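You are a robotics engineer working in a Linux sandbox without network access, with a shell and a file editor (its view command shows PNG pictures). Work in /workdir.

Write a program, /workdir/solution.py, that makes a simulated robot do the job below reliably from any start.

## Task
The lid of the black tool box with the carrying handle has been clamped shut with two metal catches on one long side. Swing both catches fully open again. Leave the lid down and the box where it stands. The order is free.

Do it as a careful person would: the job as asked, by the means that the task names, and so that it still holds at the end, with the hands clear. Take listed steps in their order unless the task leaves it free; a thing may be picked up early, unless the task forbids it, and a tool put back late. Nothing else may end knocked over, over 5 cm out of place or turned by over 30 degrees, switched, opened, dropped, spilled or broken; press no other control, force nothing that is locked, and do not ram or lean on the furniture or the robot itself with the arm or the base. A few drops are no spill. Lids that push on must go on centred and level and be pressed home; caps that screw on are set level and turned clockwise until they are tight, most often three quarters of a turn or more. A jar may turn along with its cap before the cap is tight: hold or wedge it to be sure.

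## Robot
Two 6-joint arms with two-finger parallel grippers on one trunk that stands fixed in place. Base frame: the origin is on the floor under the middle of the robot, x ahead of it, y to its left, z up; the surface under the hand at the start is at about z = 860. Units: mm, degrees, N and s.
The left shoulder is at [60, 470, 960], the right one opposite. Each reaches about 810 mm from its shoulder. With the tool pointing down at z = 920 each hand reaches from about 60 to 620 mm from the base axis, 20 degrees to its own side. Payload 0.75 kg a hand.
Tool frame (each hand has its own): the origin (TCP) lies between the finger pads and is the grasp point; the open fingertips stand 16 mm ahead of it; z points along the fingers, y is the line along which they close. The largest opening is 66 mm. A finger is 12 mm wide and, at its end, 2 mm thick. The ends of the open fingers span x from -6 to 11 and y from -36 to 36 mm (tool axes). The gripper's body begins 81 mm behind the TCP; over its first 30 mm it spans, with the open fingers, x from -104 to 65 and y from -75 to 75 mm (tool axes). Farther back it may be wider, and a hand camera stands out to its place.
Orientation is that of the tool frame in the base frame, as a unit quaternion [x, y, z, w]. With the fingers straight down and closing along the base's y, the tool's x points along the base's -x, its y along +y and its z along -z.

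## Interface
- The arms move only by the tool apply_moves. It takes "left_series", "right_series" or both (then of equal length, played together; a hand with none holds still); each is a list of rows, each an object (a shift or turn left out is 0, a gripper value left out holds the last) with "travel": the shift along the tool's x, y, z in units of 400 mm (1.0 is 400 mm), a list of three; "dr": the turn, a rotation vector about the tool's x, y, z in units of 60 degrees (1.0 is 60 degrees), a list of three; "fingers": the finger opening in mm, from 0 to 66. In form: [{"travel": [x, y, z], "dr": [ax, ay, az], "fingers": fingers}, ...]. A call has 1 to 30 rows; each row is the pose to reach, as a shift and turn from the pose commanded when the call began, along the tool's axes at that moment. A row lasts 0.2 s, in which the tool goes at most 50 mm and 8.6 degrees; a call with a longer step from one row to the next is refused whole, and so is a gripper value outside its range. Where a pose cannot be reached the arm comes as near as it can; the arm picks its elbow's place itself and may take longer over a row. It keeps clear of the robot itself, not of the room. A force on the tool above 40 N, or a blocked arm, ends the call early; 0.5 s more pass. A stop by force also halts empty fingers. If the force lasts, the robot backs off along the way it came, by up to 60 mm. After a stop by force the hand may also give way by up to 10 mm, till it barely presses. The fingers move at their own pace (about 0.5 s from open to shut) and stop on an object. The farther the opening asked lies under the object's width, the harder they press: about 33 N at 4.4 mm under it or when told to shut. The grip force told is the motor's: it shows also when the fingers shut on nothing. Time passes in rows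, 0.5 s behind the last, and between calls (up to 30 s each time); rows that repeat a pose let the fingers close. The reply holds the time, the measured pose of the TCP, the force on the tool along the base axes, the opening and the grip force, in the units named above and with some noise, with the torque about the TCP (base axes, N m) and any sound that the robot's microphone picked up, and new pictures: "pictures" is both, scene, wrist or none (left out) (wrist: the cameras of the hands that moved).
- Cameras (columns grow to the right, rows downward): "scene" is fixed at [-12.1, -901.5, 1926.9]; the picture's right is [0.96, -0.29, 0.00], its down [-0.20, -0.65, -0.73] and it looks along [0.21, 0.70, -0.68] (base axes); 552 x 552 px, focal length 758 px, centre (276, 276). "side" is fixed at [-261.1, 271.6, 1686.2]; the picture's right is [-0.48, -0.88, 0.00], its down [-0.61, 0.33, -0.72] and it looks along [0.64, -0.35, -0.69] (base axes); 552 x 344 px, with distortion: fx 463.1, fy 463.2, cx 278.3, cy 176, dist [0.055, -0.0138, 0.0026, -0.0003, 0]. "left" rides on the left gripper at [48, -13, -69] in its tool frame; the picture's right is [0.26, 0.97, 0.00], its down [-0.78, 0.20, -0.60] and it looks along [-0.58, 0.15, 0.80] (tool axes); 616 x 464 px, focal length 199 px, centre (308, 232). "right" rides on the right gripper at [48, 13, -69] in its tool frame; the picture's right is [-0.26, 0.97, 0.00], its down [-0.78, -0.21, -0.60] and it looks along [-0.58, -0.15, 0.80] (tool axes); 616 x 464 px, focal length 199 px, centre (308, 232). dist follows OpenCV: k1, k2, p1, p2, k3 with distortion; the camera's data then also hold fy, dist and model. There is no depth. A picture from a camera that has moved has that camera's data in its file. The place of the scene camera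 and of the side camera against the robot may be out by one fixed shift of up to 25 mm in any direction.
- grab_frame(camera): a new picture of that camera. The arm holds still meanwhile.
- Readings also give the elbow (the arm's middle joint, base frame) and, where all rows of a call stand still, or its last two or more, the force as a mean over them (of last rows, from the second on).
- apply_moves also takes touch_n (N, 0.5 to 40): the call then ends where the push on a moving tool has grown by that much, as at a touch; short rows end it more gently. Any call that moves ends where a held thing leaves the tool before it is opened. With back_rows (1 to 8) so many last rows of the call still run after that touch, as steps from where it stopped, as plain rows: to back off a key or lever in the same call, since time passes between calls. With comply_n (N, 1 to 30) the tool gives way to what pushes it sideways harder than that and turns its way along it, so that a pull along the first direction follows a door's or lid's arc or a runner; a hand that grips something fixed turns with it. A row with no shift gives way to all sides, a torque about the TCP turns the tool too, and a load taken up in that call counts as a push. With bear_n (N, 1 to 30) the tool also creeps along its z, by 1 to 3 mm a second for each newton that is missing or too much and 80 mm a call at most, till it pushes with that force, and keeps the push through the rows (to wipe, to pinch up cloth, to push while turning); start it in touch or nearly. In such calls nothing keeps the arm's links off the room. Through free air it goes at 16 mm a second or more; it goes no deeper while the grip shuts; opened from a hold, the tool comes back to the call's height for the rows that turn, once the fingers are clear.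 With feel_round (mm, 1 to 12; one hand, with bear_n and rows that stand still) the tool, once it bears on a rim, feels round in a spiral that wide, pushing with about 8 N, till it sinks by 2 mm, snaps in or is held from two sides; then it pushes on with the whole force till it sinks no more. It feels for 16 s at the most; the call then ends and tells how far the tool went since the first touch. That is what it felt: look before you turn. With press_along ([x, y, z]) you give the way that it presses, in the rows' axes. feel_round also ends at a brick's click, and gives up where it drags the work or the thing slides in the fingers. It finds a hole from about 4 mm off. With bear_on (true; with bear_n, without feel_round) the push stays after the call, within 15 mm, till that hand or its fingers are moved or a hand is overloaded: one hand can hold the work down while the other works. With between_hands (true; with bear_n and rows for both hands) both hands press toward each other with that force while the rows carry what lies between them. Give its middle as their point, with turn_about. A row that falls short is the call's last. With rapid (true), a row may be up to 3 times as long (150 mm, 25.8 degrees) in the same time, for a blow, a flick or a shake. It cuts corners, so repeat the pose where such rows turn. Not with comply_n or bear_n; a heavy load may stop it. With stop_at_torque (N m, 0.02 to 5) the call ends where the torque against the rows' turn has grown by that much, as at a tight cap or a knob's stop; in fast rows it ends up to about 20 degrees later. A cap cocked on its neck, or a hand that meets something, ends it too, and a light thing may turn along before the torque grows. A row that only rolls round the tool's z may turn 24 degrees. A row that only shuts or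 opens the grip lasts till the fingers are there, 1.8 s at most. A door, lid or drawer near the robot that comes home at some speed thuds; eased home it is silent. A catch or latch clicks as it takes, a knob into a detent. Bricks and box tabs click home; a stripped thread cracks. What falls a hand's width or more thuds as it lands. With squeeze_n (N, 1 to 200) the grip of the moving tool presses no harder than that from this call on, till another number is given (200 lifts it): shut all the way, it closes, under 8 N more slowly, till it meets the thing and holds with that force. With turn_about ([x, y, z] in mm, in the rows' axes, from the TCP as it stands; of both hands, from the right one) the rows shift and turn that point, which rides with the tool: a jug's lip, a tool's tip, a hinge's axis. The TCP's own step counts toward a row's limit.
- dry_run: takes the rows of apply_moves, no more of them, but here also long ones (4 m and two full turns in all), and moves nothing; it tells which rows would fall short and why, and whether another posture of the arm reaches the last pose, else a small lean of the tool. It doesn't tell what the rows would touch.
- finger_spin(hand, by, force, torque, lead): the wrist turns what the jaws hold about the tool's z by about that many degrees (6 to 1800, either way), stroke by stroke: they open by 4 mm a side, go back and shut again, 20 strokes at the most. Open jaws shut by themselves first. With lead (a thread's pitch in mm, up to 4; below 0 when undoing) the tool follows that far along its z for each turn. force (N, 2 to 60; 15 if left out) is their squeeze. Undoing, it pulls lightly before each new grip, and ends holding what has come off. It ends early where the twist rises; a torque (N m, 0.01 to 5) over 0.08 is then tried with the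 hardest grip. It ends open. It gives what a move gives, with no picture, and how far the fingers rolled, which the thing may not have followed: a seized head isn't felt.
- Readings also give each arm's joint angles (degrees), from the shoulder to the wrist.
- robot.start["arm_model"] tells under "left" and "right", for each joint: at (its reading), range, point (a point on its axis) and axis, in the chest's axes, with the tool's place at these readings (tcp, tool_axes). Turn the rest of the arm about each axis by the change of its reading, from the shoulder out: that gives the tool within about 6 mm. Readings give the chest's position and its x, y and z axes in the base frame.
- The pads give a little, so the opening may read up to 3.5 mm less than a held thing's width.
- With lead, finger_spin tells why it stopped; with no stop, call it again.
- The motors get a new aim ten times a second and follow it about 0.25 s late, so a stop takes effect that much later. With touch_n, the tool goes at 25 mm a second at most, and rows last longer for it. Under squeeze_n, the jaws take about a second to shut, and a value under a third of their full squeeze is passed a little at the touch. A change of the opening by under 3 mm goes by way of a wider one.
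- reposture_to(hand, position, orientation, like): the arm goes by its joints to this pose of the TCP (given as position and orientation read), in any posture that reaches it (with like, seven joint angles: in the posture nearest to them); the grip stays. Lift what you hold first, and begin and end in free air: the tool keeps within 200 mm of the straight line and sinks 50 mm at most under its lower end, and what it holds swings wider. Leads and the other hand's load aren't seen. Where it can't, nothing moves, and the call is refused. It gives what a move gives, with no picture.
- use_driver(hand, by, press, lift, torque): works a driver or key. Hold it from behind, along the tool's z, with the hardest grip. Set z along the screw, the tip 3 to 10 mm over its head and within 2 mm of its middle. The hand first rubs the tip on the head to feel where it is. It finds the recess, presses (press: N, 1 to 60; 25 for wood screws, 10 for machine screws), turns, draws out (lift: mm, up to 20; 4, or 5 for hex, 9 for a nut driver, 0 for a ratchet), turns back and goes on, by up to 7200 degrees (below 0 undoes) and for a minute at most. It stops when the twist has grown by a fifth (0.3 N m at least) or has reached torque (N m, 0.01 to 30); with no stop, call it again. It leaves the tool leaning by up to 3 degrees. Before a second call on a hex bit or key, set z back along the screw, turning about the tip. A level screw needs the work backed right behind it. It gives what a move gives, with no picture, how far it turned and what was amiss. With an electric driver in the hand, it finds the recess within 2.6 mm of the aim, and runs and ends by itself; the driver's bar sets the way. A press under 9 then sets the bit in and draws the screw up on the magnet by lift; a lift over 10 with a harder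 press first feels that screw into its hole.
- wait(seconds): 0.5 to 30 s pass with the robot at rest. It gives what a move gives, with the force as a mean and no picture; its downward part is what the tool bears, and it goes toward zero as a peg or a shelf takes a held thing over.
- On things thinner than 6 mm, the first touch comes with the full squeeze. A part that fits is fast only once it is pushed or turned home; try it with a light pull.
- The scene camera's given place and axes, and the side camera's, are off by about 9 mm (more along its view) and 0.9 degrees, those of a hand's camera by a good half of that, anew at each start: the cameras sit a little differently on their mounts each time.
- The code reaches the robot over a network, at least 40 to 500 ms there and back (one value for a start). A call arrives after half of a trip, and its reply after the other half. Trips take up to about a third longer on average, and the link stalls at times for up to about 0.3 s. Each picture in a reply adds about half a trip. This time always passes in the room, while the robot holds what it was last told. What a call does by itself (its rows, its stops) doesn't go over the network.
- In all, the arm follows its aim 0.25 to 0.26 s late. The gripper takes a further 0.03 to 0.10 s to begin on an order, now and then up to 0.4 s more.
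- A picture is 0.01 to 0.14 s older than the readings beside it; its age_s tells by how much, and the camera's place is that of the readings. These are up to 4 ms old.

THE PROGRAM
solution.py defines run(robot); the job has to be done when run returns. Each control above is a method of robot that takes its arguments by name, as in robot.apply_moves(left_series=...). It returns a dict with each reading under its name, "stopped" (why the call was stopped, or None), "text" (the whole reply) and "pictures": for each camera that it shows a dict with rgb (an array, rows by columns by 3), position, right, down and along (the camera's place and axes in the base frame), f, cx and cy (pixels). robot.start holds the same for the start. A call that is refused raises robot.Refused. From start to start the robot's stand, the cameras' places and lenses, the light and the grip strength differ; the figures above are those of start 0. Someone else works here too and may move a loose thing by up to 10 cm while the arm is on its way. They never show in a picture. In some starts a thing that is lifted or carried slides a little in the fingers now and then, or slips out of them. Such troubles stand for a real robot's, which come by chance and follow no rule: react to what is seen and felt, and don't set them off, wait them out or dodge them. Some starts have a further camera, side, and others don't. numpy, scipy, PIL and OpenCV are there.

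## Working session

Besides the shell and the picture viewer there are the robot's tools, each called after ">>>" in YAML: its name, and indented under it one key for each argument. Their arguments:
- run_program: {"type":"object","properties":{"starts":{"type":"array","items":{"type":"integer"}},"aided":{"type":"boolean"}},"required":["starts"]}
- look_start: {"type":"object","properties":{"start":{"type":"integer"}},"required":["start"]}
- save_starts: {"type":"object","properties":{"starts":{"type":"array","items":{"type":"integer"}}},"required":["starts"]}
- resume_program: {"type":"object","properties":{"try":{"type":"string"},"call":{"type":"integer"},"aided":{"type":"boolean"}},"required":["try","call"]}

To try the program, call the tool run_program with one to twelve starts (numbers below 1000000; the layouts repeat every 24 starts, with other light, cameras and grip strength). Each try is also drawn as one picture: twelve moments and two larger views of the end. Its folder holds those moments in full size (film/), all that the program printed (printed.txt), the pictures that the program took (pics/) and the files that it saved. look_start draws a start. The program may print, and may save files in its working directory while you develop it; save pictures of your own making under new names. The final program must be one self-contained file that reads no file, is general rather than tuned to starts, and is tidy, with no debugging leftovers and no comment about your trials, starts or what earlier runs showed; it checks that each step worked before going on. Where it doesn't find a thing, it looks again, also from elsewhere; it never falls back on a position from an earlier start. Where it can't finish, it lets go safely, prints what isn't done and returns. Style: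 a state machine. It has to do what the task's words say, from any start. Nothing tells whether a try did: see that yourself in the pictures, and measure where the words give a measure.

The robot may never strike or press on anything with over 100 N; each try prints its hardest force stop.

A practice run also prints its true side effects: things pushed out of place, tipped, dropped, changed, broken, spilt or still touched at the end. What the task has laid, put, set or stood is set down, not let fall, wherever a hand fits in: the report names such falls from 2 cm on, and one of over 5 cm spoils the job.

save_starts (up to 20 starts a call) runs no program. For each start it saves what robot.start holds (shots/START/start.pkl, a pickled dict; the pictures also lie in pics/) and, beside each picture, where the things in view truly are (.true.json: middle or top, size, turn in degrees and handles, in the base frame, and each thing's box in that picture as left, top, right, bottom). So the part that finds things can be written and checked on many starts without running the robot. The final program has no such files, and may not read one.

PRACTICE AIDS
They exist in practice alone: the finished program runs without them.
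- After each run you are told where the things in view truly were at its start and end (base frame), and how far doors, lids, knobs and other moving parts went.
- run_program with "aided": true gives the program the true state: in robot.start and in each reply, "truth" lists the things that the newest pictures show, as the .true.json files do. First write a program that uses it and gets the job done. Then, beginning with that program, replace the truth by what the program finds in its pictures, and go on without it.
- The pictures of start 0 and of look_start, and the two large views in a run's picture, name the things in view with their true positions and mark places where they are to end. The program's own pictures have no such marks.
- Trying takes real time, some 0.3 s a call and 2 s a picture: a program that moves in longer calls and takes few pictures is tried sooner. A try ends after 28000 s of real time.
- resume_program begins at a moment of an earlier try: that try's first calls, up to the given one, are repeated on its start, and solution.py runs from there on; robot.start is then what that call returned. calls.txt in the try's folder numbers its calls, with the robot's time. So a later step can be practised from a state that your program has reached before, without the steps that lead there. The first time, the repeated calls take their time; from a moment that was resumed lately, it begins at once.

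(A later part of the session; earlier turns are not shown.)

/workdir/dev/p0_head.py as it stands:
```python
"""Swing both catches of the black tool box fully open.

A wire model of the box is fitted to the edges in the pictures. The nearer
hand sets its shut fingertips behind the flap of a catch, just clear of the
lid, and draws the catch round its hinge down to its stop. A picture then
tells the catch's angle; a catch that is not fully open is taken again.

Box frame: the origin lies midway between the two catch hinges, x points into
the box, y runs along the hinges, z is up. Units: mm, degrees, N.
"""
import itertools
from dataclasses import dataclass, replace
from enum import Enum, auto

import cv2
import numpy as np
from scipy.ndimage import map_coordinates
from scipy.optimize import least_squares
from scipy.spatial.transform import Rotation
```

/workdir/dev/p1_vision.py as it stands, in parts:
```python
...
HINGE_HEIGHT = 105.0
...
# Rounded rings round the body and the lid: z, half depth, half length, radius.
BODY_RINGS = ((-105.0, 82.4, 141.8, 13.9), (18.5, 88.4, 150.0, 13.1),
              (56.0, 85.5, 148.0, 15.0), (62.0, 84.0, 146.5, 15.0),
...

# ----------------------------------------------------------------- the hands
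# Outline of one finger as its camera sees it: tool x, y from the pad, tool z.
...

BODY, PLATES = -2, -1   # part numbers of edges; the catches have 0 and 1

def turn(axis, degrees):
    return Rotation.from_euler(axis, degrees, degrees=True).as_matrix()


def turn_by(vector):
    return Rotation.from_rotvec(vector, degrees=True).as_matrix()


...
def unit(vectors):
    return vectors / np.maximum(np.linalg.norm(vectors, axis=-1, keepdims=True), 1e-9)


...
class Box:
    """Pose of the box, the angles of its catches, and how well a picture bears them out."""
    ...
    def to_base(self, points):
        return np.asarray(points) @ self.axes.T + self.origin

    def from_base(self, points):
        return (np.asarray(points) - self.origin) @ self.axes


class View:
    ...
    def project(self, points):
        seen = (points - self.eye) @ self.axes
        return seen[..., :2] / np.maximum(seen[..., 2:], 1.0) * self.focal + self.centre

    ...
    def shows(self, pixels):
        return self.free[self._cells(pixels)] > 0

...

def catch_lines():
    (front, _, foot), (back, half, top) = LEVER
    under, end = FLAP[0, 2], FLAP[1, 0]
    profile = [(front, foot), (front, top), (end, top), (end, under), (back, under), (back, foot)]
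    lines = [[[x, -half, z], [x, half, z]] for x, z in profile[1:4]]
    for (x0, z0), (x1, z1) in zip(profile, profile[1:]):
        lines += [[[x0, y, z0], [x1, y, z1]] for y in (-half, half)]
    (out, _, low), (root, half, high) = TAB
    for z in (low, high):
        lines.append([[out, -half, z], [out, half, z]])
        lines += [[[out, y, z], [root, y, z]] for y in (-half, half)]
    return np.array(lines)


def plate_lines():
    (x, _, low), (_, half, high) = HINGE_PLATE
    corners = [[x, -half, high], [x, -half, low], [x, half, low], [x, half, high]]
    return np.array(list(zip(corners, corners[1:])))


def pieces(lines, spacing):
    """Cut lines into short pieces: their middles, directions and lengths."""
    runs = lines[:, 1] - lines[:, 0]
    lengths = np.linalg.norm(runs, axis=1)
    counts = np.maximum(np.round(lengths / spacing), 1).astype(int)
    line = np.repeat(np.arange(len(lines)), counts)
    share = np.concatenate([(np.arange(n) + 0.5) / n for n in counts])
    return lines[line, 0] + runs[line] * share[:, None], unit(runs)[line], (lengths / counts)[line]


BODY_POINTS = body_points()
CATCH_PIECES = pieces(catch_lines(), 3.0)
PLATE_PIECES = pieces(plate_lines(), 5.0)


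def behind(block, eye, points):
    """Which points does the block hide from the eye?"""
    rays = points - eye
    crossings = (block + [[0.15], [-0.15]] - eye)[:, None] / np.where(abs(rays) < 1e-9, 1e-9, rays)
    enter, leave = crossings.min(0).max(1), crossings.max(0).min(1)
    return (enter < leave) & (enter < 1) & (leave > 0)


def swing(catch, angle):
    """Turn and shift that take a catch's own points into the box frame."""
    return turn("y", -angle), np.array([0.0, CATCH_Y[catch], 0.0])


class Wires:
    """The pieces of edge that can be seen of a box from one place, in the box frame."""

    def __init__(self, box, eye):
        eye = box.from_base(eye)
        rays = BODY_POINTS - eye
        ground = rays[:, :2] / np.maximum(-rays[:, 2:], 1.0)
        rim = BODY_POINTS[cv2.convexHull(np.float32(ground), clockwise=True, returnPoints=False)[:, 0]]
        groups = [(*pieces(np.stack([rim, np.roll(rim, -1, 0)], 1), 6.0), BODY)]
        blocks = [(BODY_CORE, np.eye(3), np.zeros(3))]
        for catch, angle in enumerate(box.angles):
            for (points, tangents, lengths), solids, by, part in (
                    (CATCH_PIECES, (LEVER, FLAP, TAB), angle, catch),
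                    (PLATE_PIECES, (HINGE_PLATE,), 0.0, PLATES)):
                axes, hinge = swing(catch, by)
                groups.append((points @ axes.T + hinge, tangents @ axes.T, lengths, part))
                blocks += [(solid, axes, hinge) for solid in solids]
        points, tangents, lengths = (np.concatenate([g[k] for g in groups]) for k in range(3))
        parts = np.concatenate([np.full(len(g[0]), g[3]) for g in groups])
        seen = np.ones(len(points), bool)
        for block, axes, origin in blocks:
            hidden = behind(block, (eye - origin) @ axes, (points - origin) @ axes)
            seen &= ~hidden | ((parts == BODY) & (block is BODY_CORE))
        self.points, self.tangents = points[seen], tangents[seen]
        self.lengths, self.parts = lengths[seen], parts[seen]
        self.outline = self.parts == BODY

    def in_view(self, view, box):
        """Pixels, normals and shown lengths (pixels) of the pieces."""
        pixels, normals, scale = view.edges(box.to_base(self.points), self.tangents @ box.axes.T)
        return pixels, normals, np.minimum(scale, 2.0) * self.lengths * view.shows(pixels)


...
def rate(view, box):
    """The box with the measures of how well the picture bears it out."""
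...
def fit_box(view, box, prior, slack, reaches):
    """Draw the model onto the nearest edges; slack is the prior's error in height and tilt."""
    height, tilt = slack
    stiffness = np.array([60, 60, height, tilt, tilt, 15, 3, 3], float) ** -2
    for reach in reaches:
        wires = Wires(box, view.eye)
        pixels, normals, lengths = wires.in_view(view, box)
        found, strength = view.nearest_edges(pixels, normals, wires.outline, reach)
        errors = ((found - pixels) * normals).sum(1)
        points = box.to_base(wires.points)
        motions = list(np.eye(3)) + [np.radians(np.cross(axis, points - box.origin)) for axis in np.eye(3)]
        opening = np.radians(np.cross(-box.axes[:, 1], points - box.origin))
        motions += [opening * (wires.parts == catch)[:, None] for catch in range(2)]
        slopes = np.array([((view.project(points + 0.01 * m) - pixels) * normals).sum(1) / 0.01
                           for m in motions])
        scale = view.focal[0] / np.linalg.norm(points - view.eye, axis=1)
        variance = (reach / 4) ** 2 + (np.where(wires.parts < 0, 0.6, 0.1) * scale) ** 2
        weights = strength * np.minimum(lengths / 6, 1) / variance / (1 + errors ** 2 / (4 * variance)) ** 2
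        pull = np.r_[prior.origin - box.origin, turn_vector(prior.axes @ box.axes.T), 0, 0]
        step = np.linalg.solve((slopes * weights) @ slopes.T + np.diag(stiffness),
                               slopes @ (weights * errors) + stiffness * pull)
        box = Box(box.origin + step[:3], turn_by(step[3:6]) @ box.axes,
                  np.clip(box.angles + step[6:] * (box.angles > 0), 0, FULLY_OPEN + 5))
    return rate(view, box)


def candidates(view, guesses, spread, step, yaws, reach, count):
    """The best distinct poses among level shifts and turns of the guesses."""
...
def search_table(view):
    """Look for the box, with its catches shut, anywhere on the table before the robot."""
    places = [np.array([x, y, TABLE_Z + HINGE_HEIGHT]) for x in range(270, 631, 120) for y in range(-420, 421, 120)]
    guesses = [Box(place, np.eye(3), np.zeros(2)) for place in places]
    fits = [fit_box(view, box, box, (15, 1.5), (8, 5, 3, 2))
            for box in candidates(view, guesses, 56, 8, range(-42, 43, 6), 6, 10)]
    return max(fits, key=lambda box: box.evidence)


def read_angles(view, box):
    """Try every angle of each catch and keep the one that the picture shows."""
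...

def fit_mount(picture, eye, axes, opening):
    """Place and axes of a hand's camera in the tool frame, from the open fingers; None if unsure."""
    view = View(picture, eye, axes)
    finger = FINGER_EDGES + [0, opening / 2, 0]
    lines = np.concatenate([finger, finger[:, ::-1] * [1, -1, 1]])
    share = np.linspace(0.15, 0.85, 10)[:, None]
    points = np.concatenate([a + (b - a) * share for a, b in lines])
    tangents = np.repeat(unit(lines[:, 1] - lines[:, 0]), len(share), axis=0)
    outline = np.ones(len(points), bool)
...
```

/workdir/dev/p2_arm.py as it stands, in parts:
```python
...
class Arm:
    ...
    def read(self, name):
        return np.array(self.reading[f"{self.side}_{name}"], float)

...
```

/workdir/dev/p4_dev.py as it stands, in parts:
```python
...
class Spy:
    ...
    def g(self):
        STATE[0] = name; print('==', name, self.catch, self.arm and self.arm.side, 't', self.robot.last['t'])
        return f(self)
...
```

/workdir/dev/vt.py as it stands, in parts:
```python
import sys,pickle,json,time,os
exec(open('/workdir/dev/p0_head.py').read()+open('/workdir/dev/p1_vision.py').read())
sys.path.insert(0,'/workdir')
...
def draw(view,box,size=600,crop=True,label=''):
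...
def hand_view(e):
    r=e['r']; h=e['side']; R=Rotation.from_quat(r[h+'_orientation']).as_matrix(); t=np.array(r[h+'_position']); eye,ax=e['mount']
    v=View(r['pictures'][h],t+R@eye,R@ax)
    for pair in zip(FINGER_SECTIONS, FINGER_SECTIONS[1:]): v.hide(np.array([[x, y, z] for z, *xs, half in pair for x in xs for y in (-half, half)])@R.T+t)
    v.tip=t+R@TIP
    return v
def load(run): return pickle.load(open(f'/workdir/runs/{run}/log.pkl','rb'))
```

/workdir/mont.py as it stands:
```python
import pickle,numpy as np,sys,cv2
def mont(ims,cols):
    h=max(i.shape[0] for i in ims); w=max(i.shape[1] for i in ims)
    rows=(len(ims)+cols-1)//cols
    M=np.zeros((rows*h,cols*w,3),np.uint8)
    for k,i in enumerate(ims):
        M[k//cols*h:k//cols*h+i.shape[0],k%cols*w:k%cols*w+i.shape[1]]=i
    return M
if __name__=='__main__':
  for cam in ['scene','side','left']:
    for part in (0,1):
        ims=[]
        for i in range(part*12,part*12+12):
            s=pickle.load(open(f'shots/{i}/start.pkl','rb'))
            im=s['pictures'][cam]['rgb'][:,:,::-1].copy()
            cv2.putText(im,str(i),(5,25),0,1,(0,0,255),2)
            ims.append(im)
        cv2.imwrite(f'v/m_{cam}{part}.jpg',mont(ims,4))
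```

View /workdir/v/z.jpg

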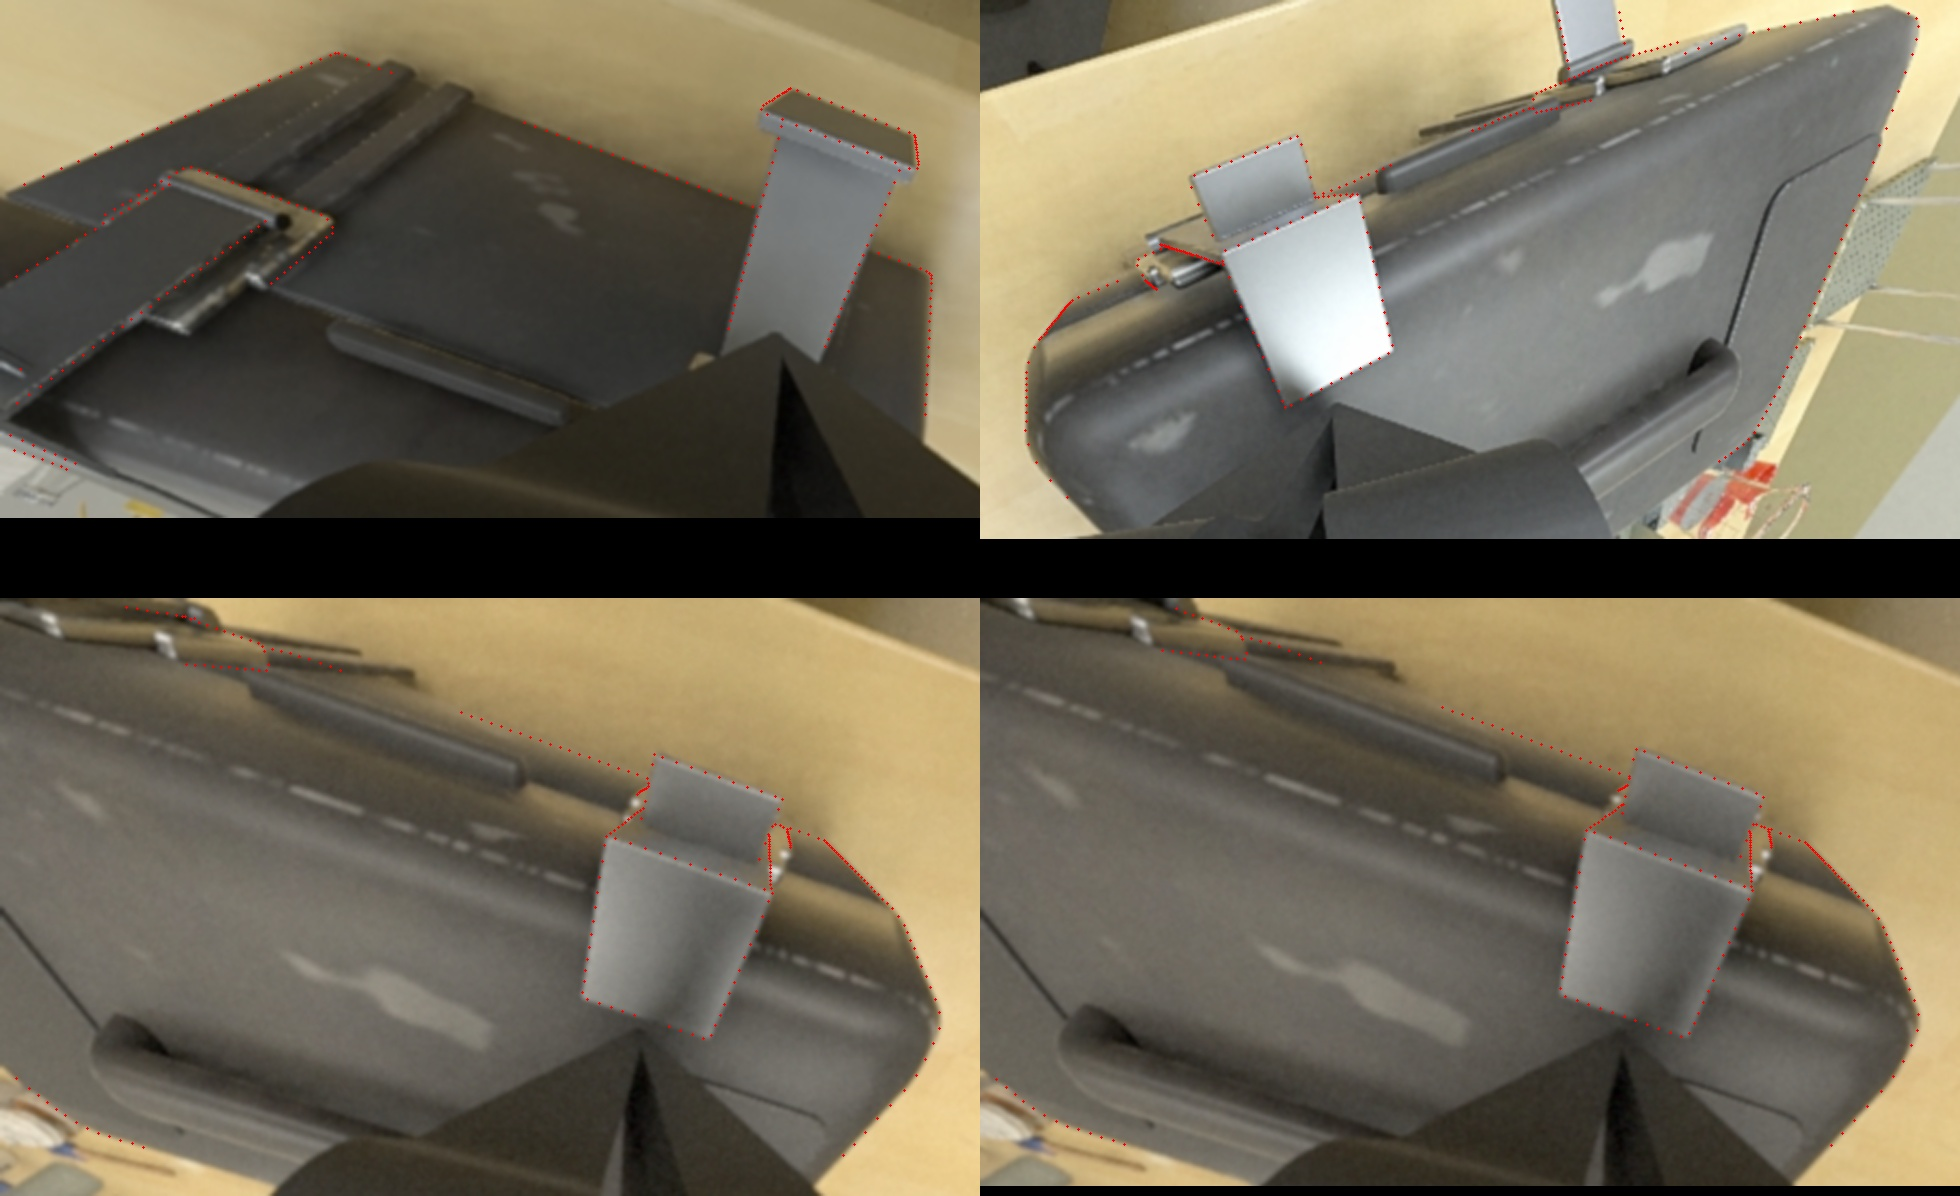

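```bash
cd /workdir/dev && cat > t_lag.py <<'E'
from vt import *
np.set_printoptions(precision=2)
for run in sys.argv[1:]:
    L=load(run); print(run)
    for k,e in enumerate(L):
        if 'aim' not in e: continue
        h=e['side']; q=np.array(e['r'][h+'_joint angles'])[[0,1,3,4,5,6]]; aim,ways=e['aim']
        print('%2d %-8s'%(k,e['tag']),h[0],' | '.join('%4.0f %5.1f %5.2f'%x for x in zip(q,ways,q-aim)))
E
python3 t_lag.py 007_start1 007_start2
```

```text
007_start1
 1 park     l   -1 -49.2 -1.13 |  -20 -22.1  0.88 |   92  -0.3  0.66 |    1   0.1  0.90 |  108   3.0 -0.29 |   -1 -49.1 -0.59
 2 park     r   -2 -60.9 -1.64 |  -20   0.0  0.78 |   92  -0.3  0.75 |    1   0.1  1.10 |  108   2.3 -0.19 |   -2 -61.0 -1.30
 4 inspect  l   45  46.5 -0.22 |   -8  12.4 -0.80 |   85  -7.8  0.85 |   -2  -6.0  0.26 |   79 -28.6  0.05 |   47  48.3 -0.41
 5 align    l   41  -5.7  0.12 |   28  35.5 -0.58 |   42 -42.2  0.69 |    3   5.1 -0.03 |  101  21.5 -0.33 |   40  -8.5  0.40
 6 align    l   39  -1.7  0.07 |   27  -2.4  1.73 |   52   9.3 -0.14 |    4   0.0  0.19 |   94  -7.0 -0.09 |   38  -1.5 -0.02
 7 align    l   39  -0.1  0.06 |   25  -2.1  1.72 |   57   5.8 -0.66 |    3  -0.3  0.37 |   90  -4.9  0.45 |   38   0.2 -0.10
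 8 align    l   39   0.1 -0.24 |   24  -0.0  1.66 |   57   0.7 -0.66 |    3   0.0  0.12 |   90  -0.6  0.48 |   37  -1.2  0.06
 9 align    l   39   0.1 -0.07 |   24  -0.1  1.56 |   57   0.8 -0.55 |    3   0.2 -0.26 |   90  -0.8  0.54 |   37  -0.1 -0.06
10 swing    l   55  -0.1  0.02 |    5   1.9 -0.64 |  108  50.9 -0.32 |  -20 -23.9  0.41 |   48 -42.1  0.29 |   66  28.7 -0.46
11 withdraw l   55  -0.0  0.12 |    0  -3.8  1.19 |   97 -11.0  0.75 |  -17   3.3 -0.41 |   62  14.1 -0.42 |   60  -5.8  0.48
12 inspect  l   42 -13.2 -0.02 |  -11 -11.0  0.85 |   88  -9.0  0.69 |    1  17.6  0.15 |   79  17.2 -0.35 |   42 -18.2  0.21
13 align    l   54  12.4 -0.05 |   -0  10.9 -0.63 |   87  -1.1  0.55 |  -13 -13.5  0.00 |   74  -5.7  0.06 |   55  12.7 -0.08
14 align    l   54  -0.3  0.11 |    2   2.4 -0.80 |  100  13.3 -0.00 |  -14  -1.6  0.14 |   59 -15.1 -0.08 |   59   4.5 -0.48
15 align    l   54  -0.3  0.13 |    4   1.6 -0.68 |  103   2.5 -0.25 |  -15  -1.1  0.29 |   55  -3.7  0.09 |   61   2.4 -0.40
16 swing    l   55  -0.1  0.16 |    5   2.1 -1.26 |  108   5.5 -0.66 |  -21  -6.0  0.13 |   47  -8.7  0.35 |   67   5.7 -0.10
17 withdraw l   55  -0.0  0.26 |    2  -4.0  1.13 |   97 -10.8  0.75 |  -18   3.6 -0.26 |   61  14.0 -0.30 |   61  -6.1  0.23
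18 inspect  l   42 -13.2  0.11 |  -11 -12.4  0.83 |   89  -7.5  0.82 |    0  18.0 -0.03 |   78  16.6 -0.41 |   43 -18.5  0.13
19 choose   l   -1 -41.7 -0.98 |  -20   0.3 -0.47 |   91  -1.0  0.44 |    1  -4.1  1.04 |  108  30.6 -0.30 |   -1 -42.7 -0.51
20 inspect  r   58  59.6 -0.07 |    5  25.7 -0.93 |   72 -21.3  0.57 |   -8 -10.9  0.05 |   81 -27.6  0.44 |   62  63.4 -0.08
21 align    r   44 -16.0 -0.05 |   35  29.6 -0.59 |   34 -37.7  0.25 |   19  26.2  0.11 |   89   9.6 -0.09 |   44 -19.6  0.09
22 align    r   41  -2.5 -0.05 |   33  -3.3  2.20 |   45  11.5 -0.96 |   19  -0.5  0.45 |   82  -8.2  0.81 |   41  -2.9  0.10
23 align    r   41   0.1 -0.19 |   29  -3.1  1.57 |   53   7.8 -0.38 |   19   0.2  0.11 |   76  -5.5  0.40 |   38  -2.5 -0.08
24 align    r   41   0.2 -0.24 |   30   0.8 -1.10 |   53  -1.0  0.66 |   19   0.0  0.30 |   76   0.6 -0.27 |   38   0.2 -0.12
25 align    r   41   0.2 -0.27 |   30   0.5 -1.07 |   52  -0.5  0.71 |   19  -0.2  0.27 |   76   0.2 -0.23 |   38   0.1 -0.15
26 swing    r   62  -0.1 -0.11 |   19   5.7 -0.93 |   86   1.4 -0.30 |  -21 -39.9  0.17 |   56  -2.4  0.07 |   69  30.9  0.06
27 withdraw r   62  -0.0 -0.01 |   16  -2.3  1.45 |   75 -12.0  0.84 |  -18   2.5 -0.18 |   69  13.5 -0.34 |   64  -5.3  0.42
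28 inspect  r   53  -9.1  0.13 |    4 -11.7  1.20 |   69  -5.8  0.33 |   -4  14.6 -0.11 |   83  13.7 -0.01 |   52 -12.5  0.15
007_start2
 1 park     l   -1 -36.8 -0.75 |  -20 -12.0  0.47 |   92  -0.3  0.74 |    0   0.1  0.40 |  108   3.9 -0.26 |   -1 -36.7 -0.40
 2 park     r    0  -0.0 -0.00 |  -20  -0.5  0.78 |   92   1.1 -0.08 |    0   0.1 -0.00 |  108  -0.7  0.15 |   -0  -0.2 -0.00
 4 inspect  l   37  38.3 -0.58 |  -13   7.1 -0.58 |   90  -2.5  0.44 |    1  -3.3  0.19 |   80 -28.6  0.48 |   40  40.9 -0.44
 5 align    l   35  -2.8  0.03 |   19  31.7  0.20 |   56 -33.0 -0.35 |    4   2.5 -0.04 |   96  16.1  0.19 |   36  -4.4  0.18
 6 align    l   35  -0.5  0.27 |   19  -2.2  1.75 |   64   8.1 -0.63 |    3  -0.2 -0.07 |   90  -6.4  0.34 |   36  -0.6  0.16
 7 align    l   35  -0.3  0.26 |   17  -1.7  1.78 |   69   4.8 -1.02 |    4   0.3 -0.22 |   86  -4.3  0.55 |   35  -0.3  0.23
 8 align    l   34  -0.2 -0.03 |   17   0.1  0.08 |   69   0.4 -0.91 |    4   0.1  0.20 |   86  -0.2  0.60 |   35   0.2 -0.41
 9 align    l   34   0.1 -0.55 |   17   0.1 -0.04 |   69   0.4 -0.82 |    4  -0.3  0.19 |   86  -0.3  0.46 |   36   0.5 -0.29
10 swing    l   52  -0.1  0.26 |   -2   2.1 -0.25 |  115  46.4 -0.66 |  -21 -24.5  0.12 |   47 -38.9  0.46 |   66  30.1  0.01
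11 withdraw l   51   0.0 -0.04 |   -6  -4.1  1.17 |  104 -11.3  0.46 |  -17   3.7 -0.03 |   61  14.5  0.00 |   60  -6.2  0.22
12 inspect  l   37 -14.8  0.38 |  -17 -10.4  0.71 |   93 -11.5  0.58 |    1  18.3 -0.22 |   80  18.9 -0.32 |   41 -20.1  0.66
13 inspect  l   58  20.2  0.08 |    5  22.8 -0.33 |   70 -23.1  0.36 |   -8  -8.3 -0.36 |   82   2.6 -0.13 |   61  20.1  0.14
14 align    l   43 -15.0  0.27 |   38  31.4  0.65 |   30 -38.8 -1.23 |   16  24.4 -0.50 |   90   8.5  0.55 |   47 -13.9  0.53
15 align    l   43   0.1 -0.01 |   37  -2.3  2.67 |   39  10.6 -1.37 |   18   1.6 -0.47 |   83  -7.2  0.88 |   42  -4.9  0.40
16 align    l   43   0.4 -0.21 |   32  -3.9  1.75 |   48   8.5 -0.82 |   18  -0.1 -0.09 |   76  -6.3  0.25 |   42  -0.5  0.17
17 align    l   43   0.5 -0.26 |   32   0.3  0.26 |   48  -0.1 -1.02 |   18  -0.5 -0.15 |   76   0.3  0.16 |   43   0.8  0.43
18 align    l   43   0.4 -0.26 |   32   0.5  0.15 |   48  -0.2 -0.98 |   18  -0.2 -0.08 |   76   0.4  0.42 |   42  -0.4  0.64
19 swing    l   64  -0.1  0.17 |   23   6.3 -0.17 |   80   1.3 -1.01 |  -21 -39.2  0.08 |   59  -2.2  1.10 |   72  29.9  0.06
20 withdraw l   63   0.0  0.07 |   21  -1.8  1.91 |   69 -12.6  0.28 |  -19   2.2 -0.58 |   72  13.5  0.15 |   67  -5.4  0.42
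21 inspect  l   55  -7.7  0.05 |    7 -13.1  1.57 |   66  -3.6  0.11 |   -5  13.2 -0.15 |   83  10.5 -0.02 |   56 -10.5 -0.01
```

```bash
cd /workdir/dev && python3 - <<'E'
s=open('p1_vision.py').read()
def between(a,b,new):
    global s
    i=s.index(a); j=s.index(b,i); s=s[:i]+new+s[j:]
between('BODY_RINGS =','# ----------------------------------------------------------------- the hands','''BODY_RINGS = ((-105.5, 80.3, 141.2, 8.0), (18.1, 88.7, 148.8, 13.7), (61.7, 86.1, 146.9, 13.0),
              (70.4, 82.3, 143.3, 13.2), (73.2, 66.0, 138.9, 20.0))
BODY_CORE = np.array([[14.0, -141.0, -100.0], [179.0, 141.0, 69.0]])
LID_TOP = 73.3
CATCH_Y = (84.0, -84.0)
CATCH_NAMES = ("left catch", "right catch")
FULLY_OPEN = 110.0
# The plates of a shut catch (lowest and highest corner), measured from the middle of its hinge.
LEVER = np.array([[0.0, -13.7, 0.0], [0.0, 13.7, 76.9]])
FLAP = np.array([[-0.9, -13.7, 76.9], [29.0, 13.7, 76.9]])
TAB = np.array([[-11.2, -11.0, 64.6], [-0.9, 11.0, 64.6]])

''')
s=s.replace("BODY, PLATES = -2, -1   # part numbers of edges; the catches have 0 and 1","BODY = -1   # part number of the body's edges; the catches have 0 and 1")
between('def catch_lines','def pieces','''def catch_lines():
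    """The side edges of each plate, and the free ends of flap and tab."""
    lines = [[[low[0], y, low[2]], [high[0], y, high[2]]]
             for low, high in (LEVER, FLAP, TAB) for y in (low[1], high[1])]
    lines += [[corner, corner * [1, -1, 1]] for corner in (FLAP[0], FLAP[1], TAB[0])]
    return np.array(lines)


''')
s=s.replace("PLATE_PIECES = pieces(plate_lines(), 5.0)\n","").replace("pieces(catch_lines(), 3.0)","pieces(catch_lines(), 2.5)")
between('def behind','    def in_view','''def behind(block, eye, points):
    """Which points does the block hide from the eye?"""
    rays = points - eye
    crossings = (block - eye)[:, None] / np.where(abs(rays) < 1e-9, 1e-9, rays)
    enter, leave = crossings.min(0).max(1), crossings.max(0).min(1)
    return (enter <= leave) & (enter < 0.999) & (leave > 0)


def hinge(catch):
    return np.array([0.0, CATCH_Y[catch], 0.0])


def outline_pieces(eye):
    """The body's outline from above, but for walls seen edge-on: these mirror the table."""
    rays = BODY_POINTS - eye
    ground = rays[:, :2] / np.maximum(-rays[:, 2:], 1.0)
    rim = BODY_POINTS[cv2.convexHull(np.float32(ground), clockwise=True, returnPoints=False)[:, 0]]
    points, tangents, lengths = pieces(np.stack([rim, np.roll(rim, -1, 0)], 1), 6.0)
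    facing = abs((np.cross(tangents, [0, 0, 1]) * unit(eye - points)).sum(1))
    plain = (points[:, 2] > -HINGE_HEIGHT) | (facing > 0.2)
    return points[plain], tangents[plain], lengths[plain]


class Wires:
    """The pieces of edge that can be seen of a box from one place, in the box frame."""

    def __init__(self, box, eye):
        eye = box.from_base(eye)
        frames = [(turn("y", -angle), hinge(catch)) for catch, angle in enumerate(box.angles)]
        points, tangents, lengths = CATCH_PIECES
        groups = [outline_pieces(eye)] + [(points @ axes.T + at, tangents @ axes.T, lengths) for axes, at in frames]
        points, tangents, lengths = map(np.concatenate, zip(*groups))
        parts = np.repeat([BODY, 0, 1], [len(group[0]) for group in groups])
        seen = (parts == BODY) | ~behind(BODY_CORE, eye, points)
        for (axes, at), plate in itertools.product(frames, (LEVER, FLAP, TAB)):
            seen &= ~behind(plate, (eye - at) @ axes, (points - at) @ axes)
        self.points, self.tangents = points[seen], tangents[seen]
        self.lengths, self.parts = lengths[seen], parts[seen]
        self.outline = self.parts == BODY

''')
s=s.replace('''slack is the prior's error in height and tilt."""
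    height, tilt = slack
    stiffness = np.array([60, 60, height, tilt, tilt, 15, 3, 3], float) ** -2''','''slack is the prior's error in height, tilt and yaw."""
    height, tilt, yaw = slack
    stiffness = np.array([100, 100, height, tilt, tilt, yaw, 3, 3], float) ** -2''')
s=s.replace("fit_box(view, box, box, (15, 1.5), (8, 5, 3, 2))","fit_box(view, box, box, (15, 1.5, 15), (8, 5, 5, 3, 2))")
s=s.replace("np.where(wires.parts < 0, 0.6, 0.1)","np.where(wires.outline, 0.5, 0.15)")
s=s.replace('''def fit_mount(''','''def search_near(view, guess):
    """Find the box in a hand's picture, up to about 13 cm from the guess, and read its catches."""
    slack = (15, 4, 30)
    best = rate(view, guess)
    for spread, step, yaws, reach in ((140, 10, range(-30, 31, 6), 12), (24, 4, (-4, -2, 0, 2, 4), 6)):
        fits = [fit_box(view, box, guess, slack, (16, 16, 12, 12, 8, 8, 5, 3, 2))
                for box in candidates(view, [best], spread, step, yaws, reach, 6)]
        best = read_angles(view, max(fits + [best], key=lambda box: box.evidence))
        best = fit_box(view, best, guess, slack, (5, 3, 3, 2, 2))
    return best


def follow(view, guess):
    """Fit the box in a hand's picture where the guess is good to a few millimetres."""
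    starts = [guess] + candidates(view, [guess], 12, 1.5, (0,), 4, 3)
    return max((fit_box(view, box, guess, (4, 0.7, 1.5), reaches) for box in starts
                for reaches in ((14, 10, 8, 6, 4, 3, 2), (6, 4, 3, 2, 2))), key=lambda box: box.evidence)


def fit_mount(''')
open('p1_vision.py','w').write(s)
E
cat > t_fit2.py <<'E'
from vt import *
rng=np.random.default_rng(int(sys.argv[1])); logs={}
for run,k,o,a,ang in pickle.load(open('fits.pkl','rb')):
    if run not in logs: logs[run]=load(run)
    e=logs[run][k]; v=hand_view(e); ref=rate(v,Box(o,a,ang)); c=hinge(e['catch'])+[14,0,77]; out=''; t0=time.time()
    for it in range(3):
        if e['tag']=='inspect':
            R=turn_by(rng.normal(0,[2.5,2.5,7])); g=Box(v.tip+R@(o-v.tip)+rng.uniform(-1,1,3)*[80,80,12],R@a,np.where(ang>50,110,0.) if it else np.zeros(2)); b=search_near(v,g)
        else:
            R=turn_by(rng.normal(0,.7,3)); g=Box(v.tip+R@(o-v.tip)+rng.normal(0,2.5,3),R@a,np.where(ang>50,110,0.)); b=follow(v,g)
        out+=' | %.0f %s %s'%(b.evidence,b.from_base(v.tip)-ref.from_base(v.tip),b.angles-ang)
    print(run[4:],k,e['tag'][:3],'%.0f %.2f %.2f'%(ref.evidence,ref.body_match,ref.catch_match[e['catch']]),' '.join(out.split()),'%.1fs'%((time.time()-t0)/3))
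E
python3 t_fit2.py 0
```

```text
start6 4 ins 474 0.78 0.84 | 467 [ 1.4 -0.5 -1.7] [0. 0.] | 167 [ 0.4 18.4 -18.9] [17.4 2.7] | 49 [ 44.9 -68.6 -57.1] [8. 0.] 1.2s
start1 4 ins 487 0.83 0.78 | 488 [-0.2 -0.1 0.3] [0. 0.] | 488 [-0.2 -0. 0.3] [0. 0.] | 488 [-0.2 -0.1 0.3] [0. 0.] 1.1s
start1 5 ali 443 0.76 0.89 | 271 [ 2.1 -0.6 0. ] [0. 0.] | 486 [-0.5 0.1 -0.1] [0. 0.] | 469 [-0.8 0.2 -0.4] [0. 0.] 0.2s
start1 6 ali 342 0.90 0.92 | 351 [0. 0.1 0. ] [0. 0.] | 342 [-0.4 -0.3 0.6] [0. 0.] | 349 [ 0.1 0.1 -0. ] [0. 0.] 0.2s
start1 7 ali 296 0.84 0.87 | 308 [-0. 0. -0.2] [0. 0.] | 301 [-0.1 -0. -0.1] [0. 0.] | 291 [ 0.5 0. -0.8] [0. 0.] 0.2s
start1 8 ali 312 0.87 0.87 | 316 [-0.2 0. -0. ] [0. 0.] | 307 [ 0.5 0. -0.7] [0. 0.] | 306 [ 0.5 0. -0.7] [0. 0.] 0.2s
start1 9 ali 305 0.82 0.85 | 296 [ 0.4 0.1 -0.7] [0. 0.] | 279 [-0.6 -0.2 0.3] [0. 0.] | 301 [-0.2 0.1 -0. ] [0. 0.] 0.2s
start1 12 ins 449 0.79 0.89 | 444 [-0.3 -1.4 2.6] [-0.3 0. ] | 446 [-0.3 -1.4 2.5] [-0.3 0. ] | 441 [-0.4 -1.5 2.8] [-0.3 0. ] 1.1s
start1 13 ali 540 0.83 0.90 | 550 [-0.8 -1.2 1.4] [-2.9 0. ] | 555 [-0.1 -1.4 1.9] [-3.9 0. ] | 553 [-0.2 -1.3 1.7] [-3.8 0. ] 0.2s
start1 14 ali 449 0.86 0.92 | 427 [-0.1 1. -1.4] [7.3 0. ] | 489 [ 0.1 0.5 -0.2] [-0.4 0. ] | 472 [ 0.1 0.3 -0.1] [-0.4 0. ] 0.2s
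start1 15 ali 370 0.87 0.90 | 360 [ 0.3 0. -0.9] [0. 0.] | 359 [ 0.3 0. -1. ] [0.1 0. ] | 358 [ 0.3 0.1 -1.1] [0.2 0. ] 0.2s
start1 18 ins 452 0.78 0.89 | 452 [ 0.3 -0.9 1.3] [-0.9 0. ] | 452 [2.5 0. 1.4] [1.7 0. ] | 450 [2.5 0. 1.4] [1.7 0. ] 1.2s
start1 20 ins 364 0.80 0.74 | 364 [ 0.1 0.1 -0.1] [0.2 0. ] | 364 [ 0. 0.1 -0.1] [0.3 0. ] | 364 [ 0.1 0.1 -0.1] [0.2 0. ] 1.2s
start1 21 ali 407 0.82 0.88 | 408 [-0. -0. 0.] [-0.2 0. ] | 407 [-0.6 0. -0. ] [0.5 0. ] | 378 [-1.1 0.1 -0.2] [1. 0.] 0.2s
start1 22 ali 440 0.83 0.91 | 461 [-0.2 0. 0.1] [4.8 0. ] | 455 [-0.3 0. 0.1] [5. 0.] | 459 [-0.3 0. 0.1] [4.6 0. ] 0.2s
start1 23 ali 409 0.76 0.89 | 233 [ 0.4 0.3 -0.4] [-1. 0.] | 401 [ 0.4 -0.2 0.1] [3.2 0. ] | 359 [-0.2 0. 0.2] [2.5 0. ] 0.2s
start1 24 ali 417 0.75 0.89 | 422 [-0. -0.1 0.1] [3.4 0. ] | 421 [-0.1 -0.1 0. ] [3.4 0. ] | 422 [-0. -0.1 0.1] [3.5 0. ] 0.2s
start1 25 ali 426 0.75 0.91 | 439 [ 0. -0.1 0.1] [3.9 0. ] | 434 [ 0.1 -0.1 0. ] [3. 0.] | 436 [-0.1 -0. 0. ] [3.9 0. ] 0.2s
start1 28 ins 327 0.73 0.90 | 320 [-1.2 2.5 4.4] [-0. -3.9] | 325 [-0.1 1.6 4.4] [ 0.5 -0.4] | 325 [-0.1 1.6 4.5] [ 0.5 -0.4] 1.1s
start2 4 ins 457 0.79 0.70 | 448 [-1.1 -0.4 0.5] [0. 0.] | 451 [-1. -0.3 0.5] [0.7 0. ] | 451 [-1. -0.3 0.6] [0.7 0. ] 1.3s
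start2 5 ali 464 0.76 0.87 | 403 [-0.5 -0.4 0.9] [0. 0.] | 492 [-0.5 0.2 -0.2] [0. 0.] | 495 [-0.6 0.1 -0.2] [0. 0.] 0.2s
start2 6 ali 338 0.71 0.92 | 335 [-0.2 0.2 -0.4] [0. 0.] | 337 [-0.5 -0.1 0.2] [0. 0.] | 337 [-0.2 0.2 -0.4] [0. 0.] 0.2s
start2 7 ali 325 0.71 0.88 | 339 [ 0. 0.2 -0.4] [0. 0.] | 248 [-1.2 -0.3 0.2] [0. 0.] | 318 [-0.5 -0.1 0.1] [0. 0.] 0.2s
start2 8 ali 335 0.78 0.86 | 241 [-0.8 -0.6 -0.7] [0. 0.] | 322 [-0.2 -0.4 -0.2] [0. 0.] | 323 [-0.2 -0.4 -0.3] [0. 0.] 0.2s
start2 9 ali 325 0.78 0.86 | 339 [ 0.1 0.2 -0.5] [0. 0.] | 348 [ 0.1 0.2 -0.5] [0. 0.] | 320 [-0.1 0.1 -0.4] [0. 0.] 0.2s
start2 12 ins 415 0.77 0.86 | 484 [-1.2 -1.7 1.1] [-1.5 1.1] | 481 [-1.1 -1.8 1.3] [-1.6 1.1] | 484 [-1.4 -1.3 0.3] [-1.1 1.3] 1.1s
start2 13 ins 435 0.90 0.79 | 438 [-0.9 -0.5 -0.6] [1.1 1. ] | 438 [-0.9 -0.5 -0.6] [1.1 1. ] | 438 [-0.9 -0.5 -0.6] [1.1 1. ] 1.1s
start2 14 ali 349 0.98 0.95 | 321 [-1.2 0.4 0.1] [3.4 0. ] | 327 [-1.1 0.4 0.1] [3.4 0. ] | 328 [-1. 0.3 0.1] [3.4 0. ] 0.2s
start2 15 ali 326 0.99 0.91 | 330 [-0.4 0.1 -0.2] [3.4 0. ] | 316 [-0.4 -0.2 -0.8] [3.4 0. ] | 273 [-0.7 -0.1 -0.6] [3.4 0. ] 0.2s
start2 16 ali 303 0.89 0.84 | 314 [-0.2 -0.8 -0.7] [3.4 0. ] | 305 [-0.2 -1. -1.1] [3.4 0. ] | 348 [ 0.8 -1.5 -1.2] [3.4 0. ] 0.2s
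start2 17 ali 326 0.96 0.86 | 308 [-0.2 -0.5 -0.9] [3.3 0. ] | 301 [-0. -0.8 -1.4] [3.3 0. ] | 313 [-0.3 -0.4 -0.2] [3.3 0. ] 0.2s
start2 18 ali 334 0.96 0.88 | 296 [-0.2 -0.7 -1.1] [3.2 0. ] | 315 [-0.3 -0.4 0.1] [3.2 0. ] | 299 [-0.1 -0.8 -1.3] [3.2 0. ] 0.2s
start2 21 ins 454 0.90 0.85 | 458 [-1.1 0.1 -0.9] [1.2 1.6] | 458 [-1.1 0.2 -0.9] [1.2 1.6] | 458 [-1.1 0.1 -0.9] [1.2 1.5] 1.1s
```

```bash
cd /workdir/dev && cat > t_fit3.py <<'E'
from vt import *
rng=np.random.default_rng(int(sys.argv[1])); logs={}; ims=[]
for run,k,o,a,ang in pickle.load(open('fits.pkl','rb'))[:1]:
    if run not in logs: logs[run]=load(run)
    e=logs[run][k]; v=hand_view(e); ref=rate(v,Box(o,a,ang)); W=Wires(ref,v.eye); p0=v.project(ref.to_base(W.points)); ok=v.shows(p0)
    d=lambda b: np.linalg.norm(v.project(b.to_base(W.points))-p0,axis=1)[ok].mean()
    for it in range(12):
        r=rng.normal(0,[2.5,2.5,7]); R=turn_by(r); g=Box(v.tip+R@(o-v.tip)+rng.uniform(-1,1,3)*[80,80,12],R@a,np.zeros(2))
        C=candidates(v,[g],140,10,range(-30,31,6),12,6); F=[fit_box(v,b,g,(15,4,30),(16,16,12,12,8,8,5,3,2)) for b in C]
        print(r,(g.origin-o)[2].round(),' '.join('%.0f>%.0f(%.0f)'%(d(c),d(f),f.evidence) for c,f in zip(C,F)))
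        if min(map(d,F))>2 and len(ims)<6: ims+=[draw(v,C[0]),draw(v,F[0])]
cv2.imwrite('../v/z.jpg',mont(ims,2))
E
python3 t_fit3.py 0
```

```text
[ 0.3 -0.3  4.5] 9.0 9>0(472) 20>20(26) 6>0(472) 20>13(12) 35>32(-62) 27>25(-24)
[ 3.3  2.4 -4.9] -24.0 17>18(-21) 25>20(19) 29>21(25) 20>21(-51) 25>27(-70) 23>19(-8)
[-5.8 -0.5 -8.7] 21.0 17>15(-1) 33>31(-106) 31>33(23) 46>43(-113) 19>15(-107) 36>37(-103)
[ 1.   2.6 -0.9] -2.0 13>0(469) 22>20(10) 4>0(471) 27>30(-60) 14>14(44) 44>45(-38)
[ 2.3  0.2 -5.2] -4.0 6>0(472) 19>14(111) 10>0(469) 24>15(65) 20>20(2) 34>33(-33)
[-2.5 -0.5 -1.1] 4.0 16>10(79) 9>0(471) 7>9(103) 20>20(-19) 14>8(94) 26>25(-36)
[-1.6 -0.3  5.5] 1.0 9>3(315) 10>0(472) 14>5(168) 12>9(126) 26>20(23) 24>20(-25)
[3.4 2.  1.9] -9.0 14>14(55) 10>0(472) 26>19(-30) 16>13(29) 13>3(229) 25>18(-3)
[4.5 3.3 2.5] -27.0 20>18(41) 27>22(52) 17>21(9) 30>21(37) 22>14(30) 34>33(-67)
[-3.2  1.   3. ] -2.0 8>0(471) 12>6(213) 21>18(-48) 12>9(116) 19>15(45) 23>15(-20)
[-1.1 -2.9 12.2] 12.0 15>16(32) 12>0(473) 25>24(-10) 9>9(92) 24>21(-33) 28>15(29)
[4.  3.3 4.4] -5.0 9>0(472) 17>11(-1) 48>48(-107) 26>22(5) 20>16(21) 22>18(67)
```

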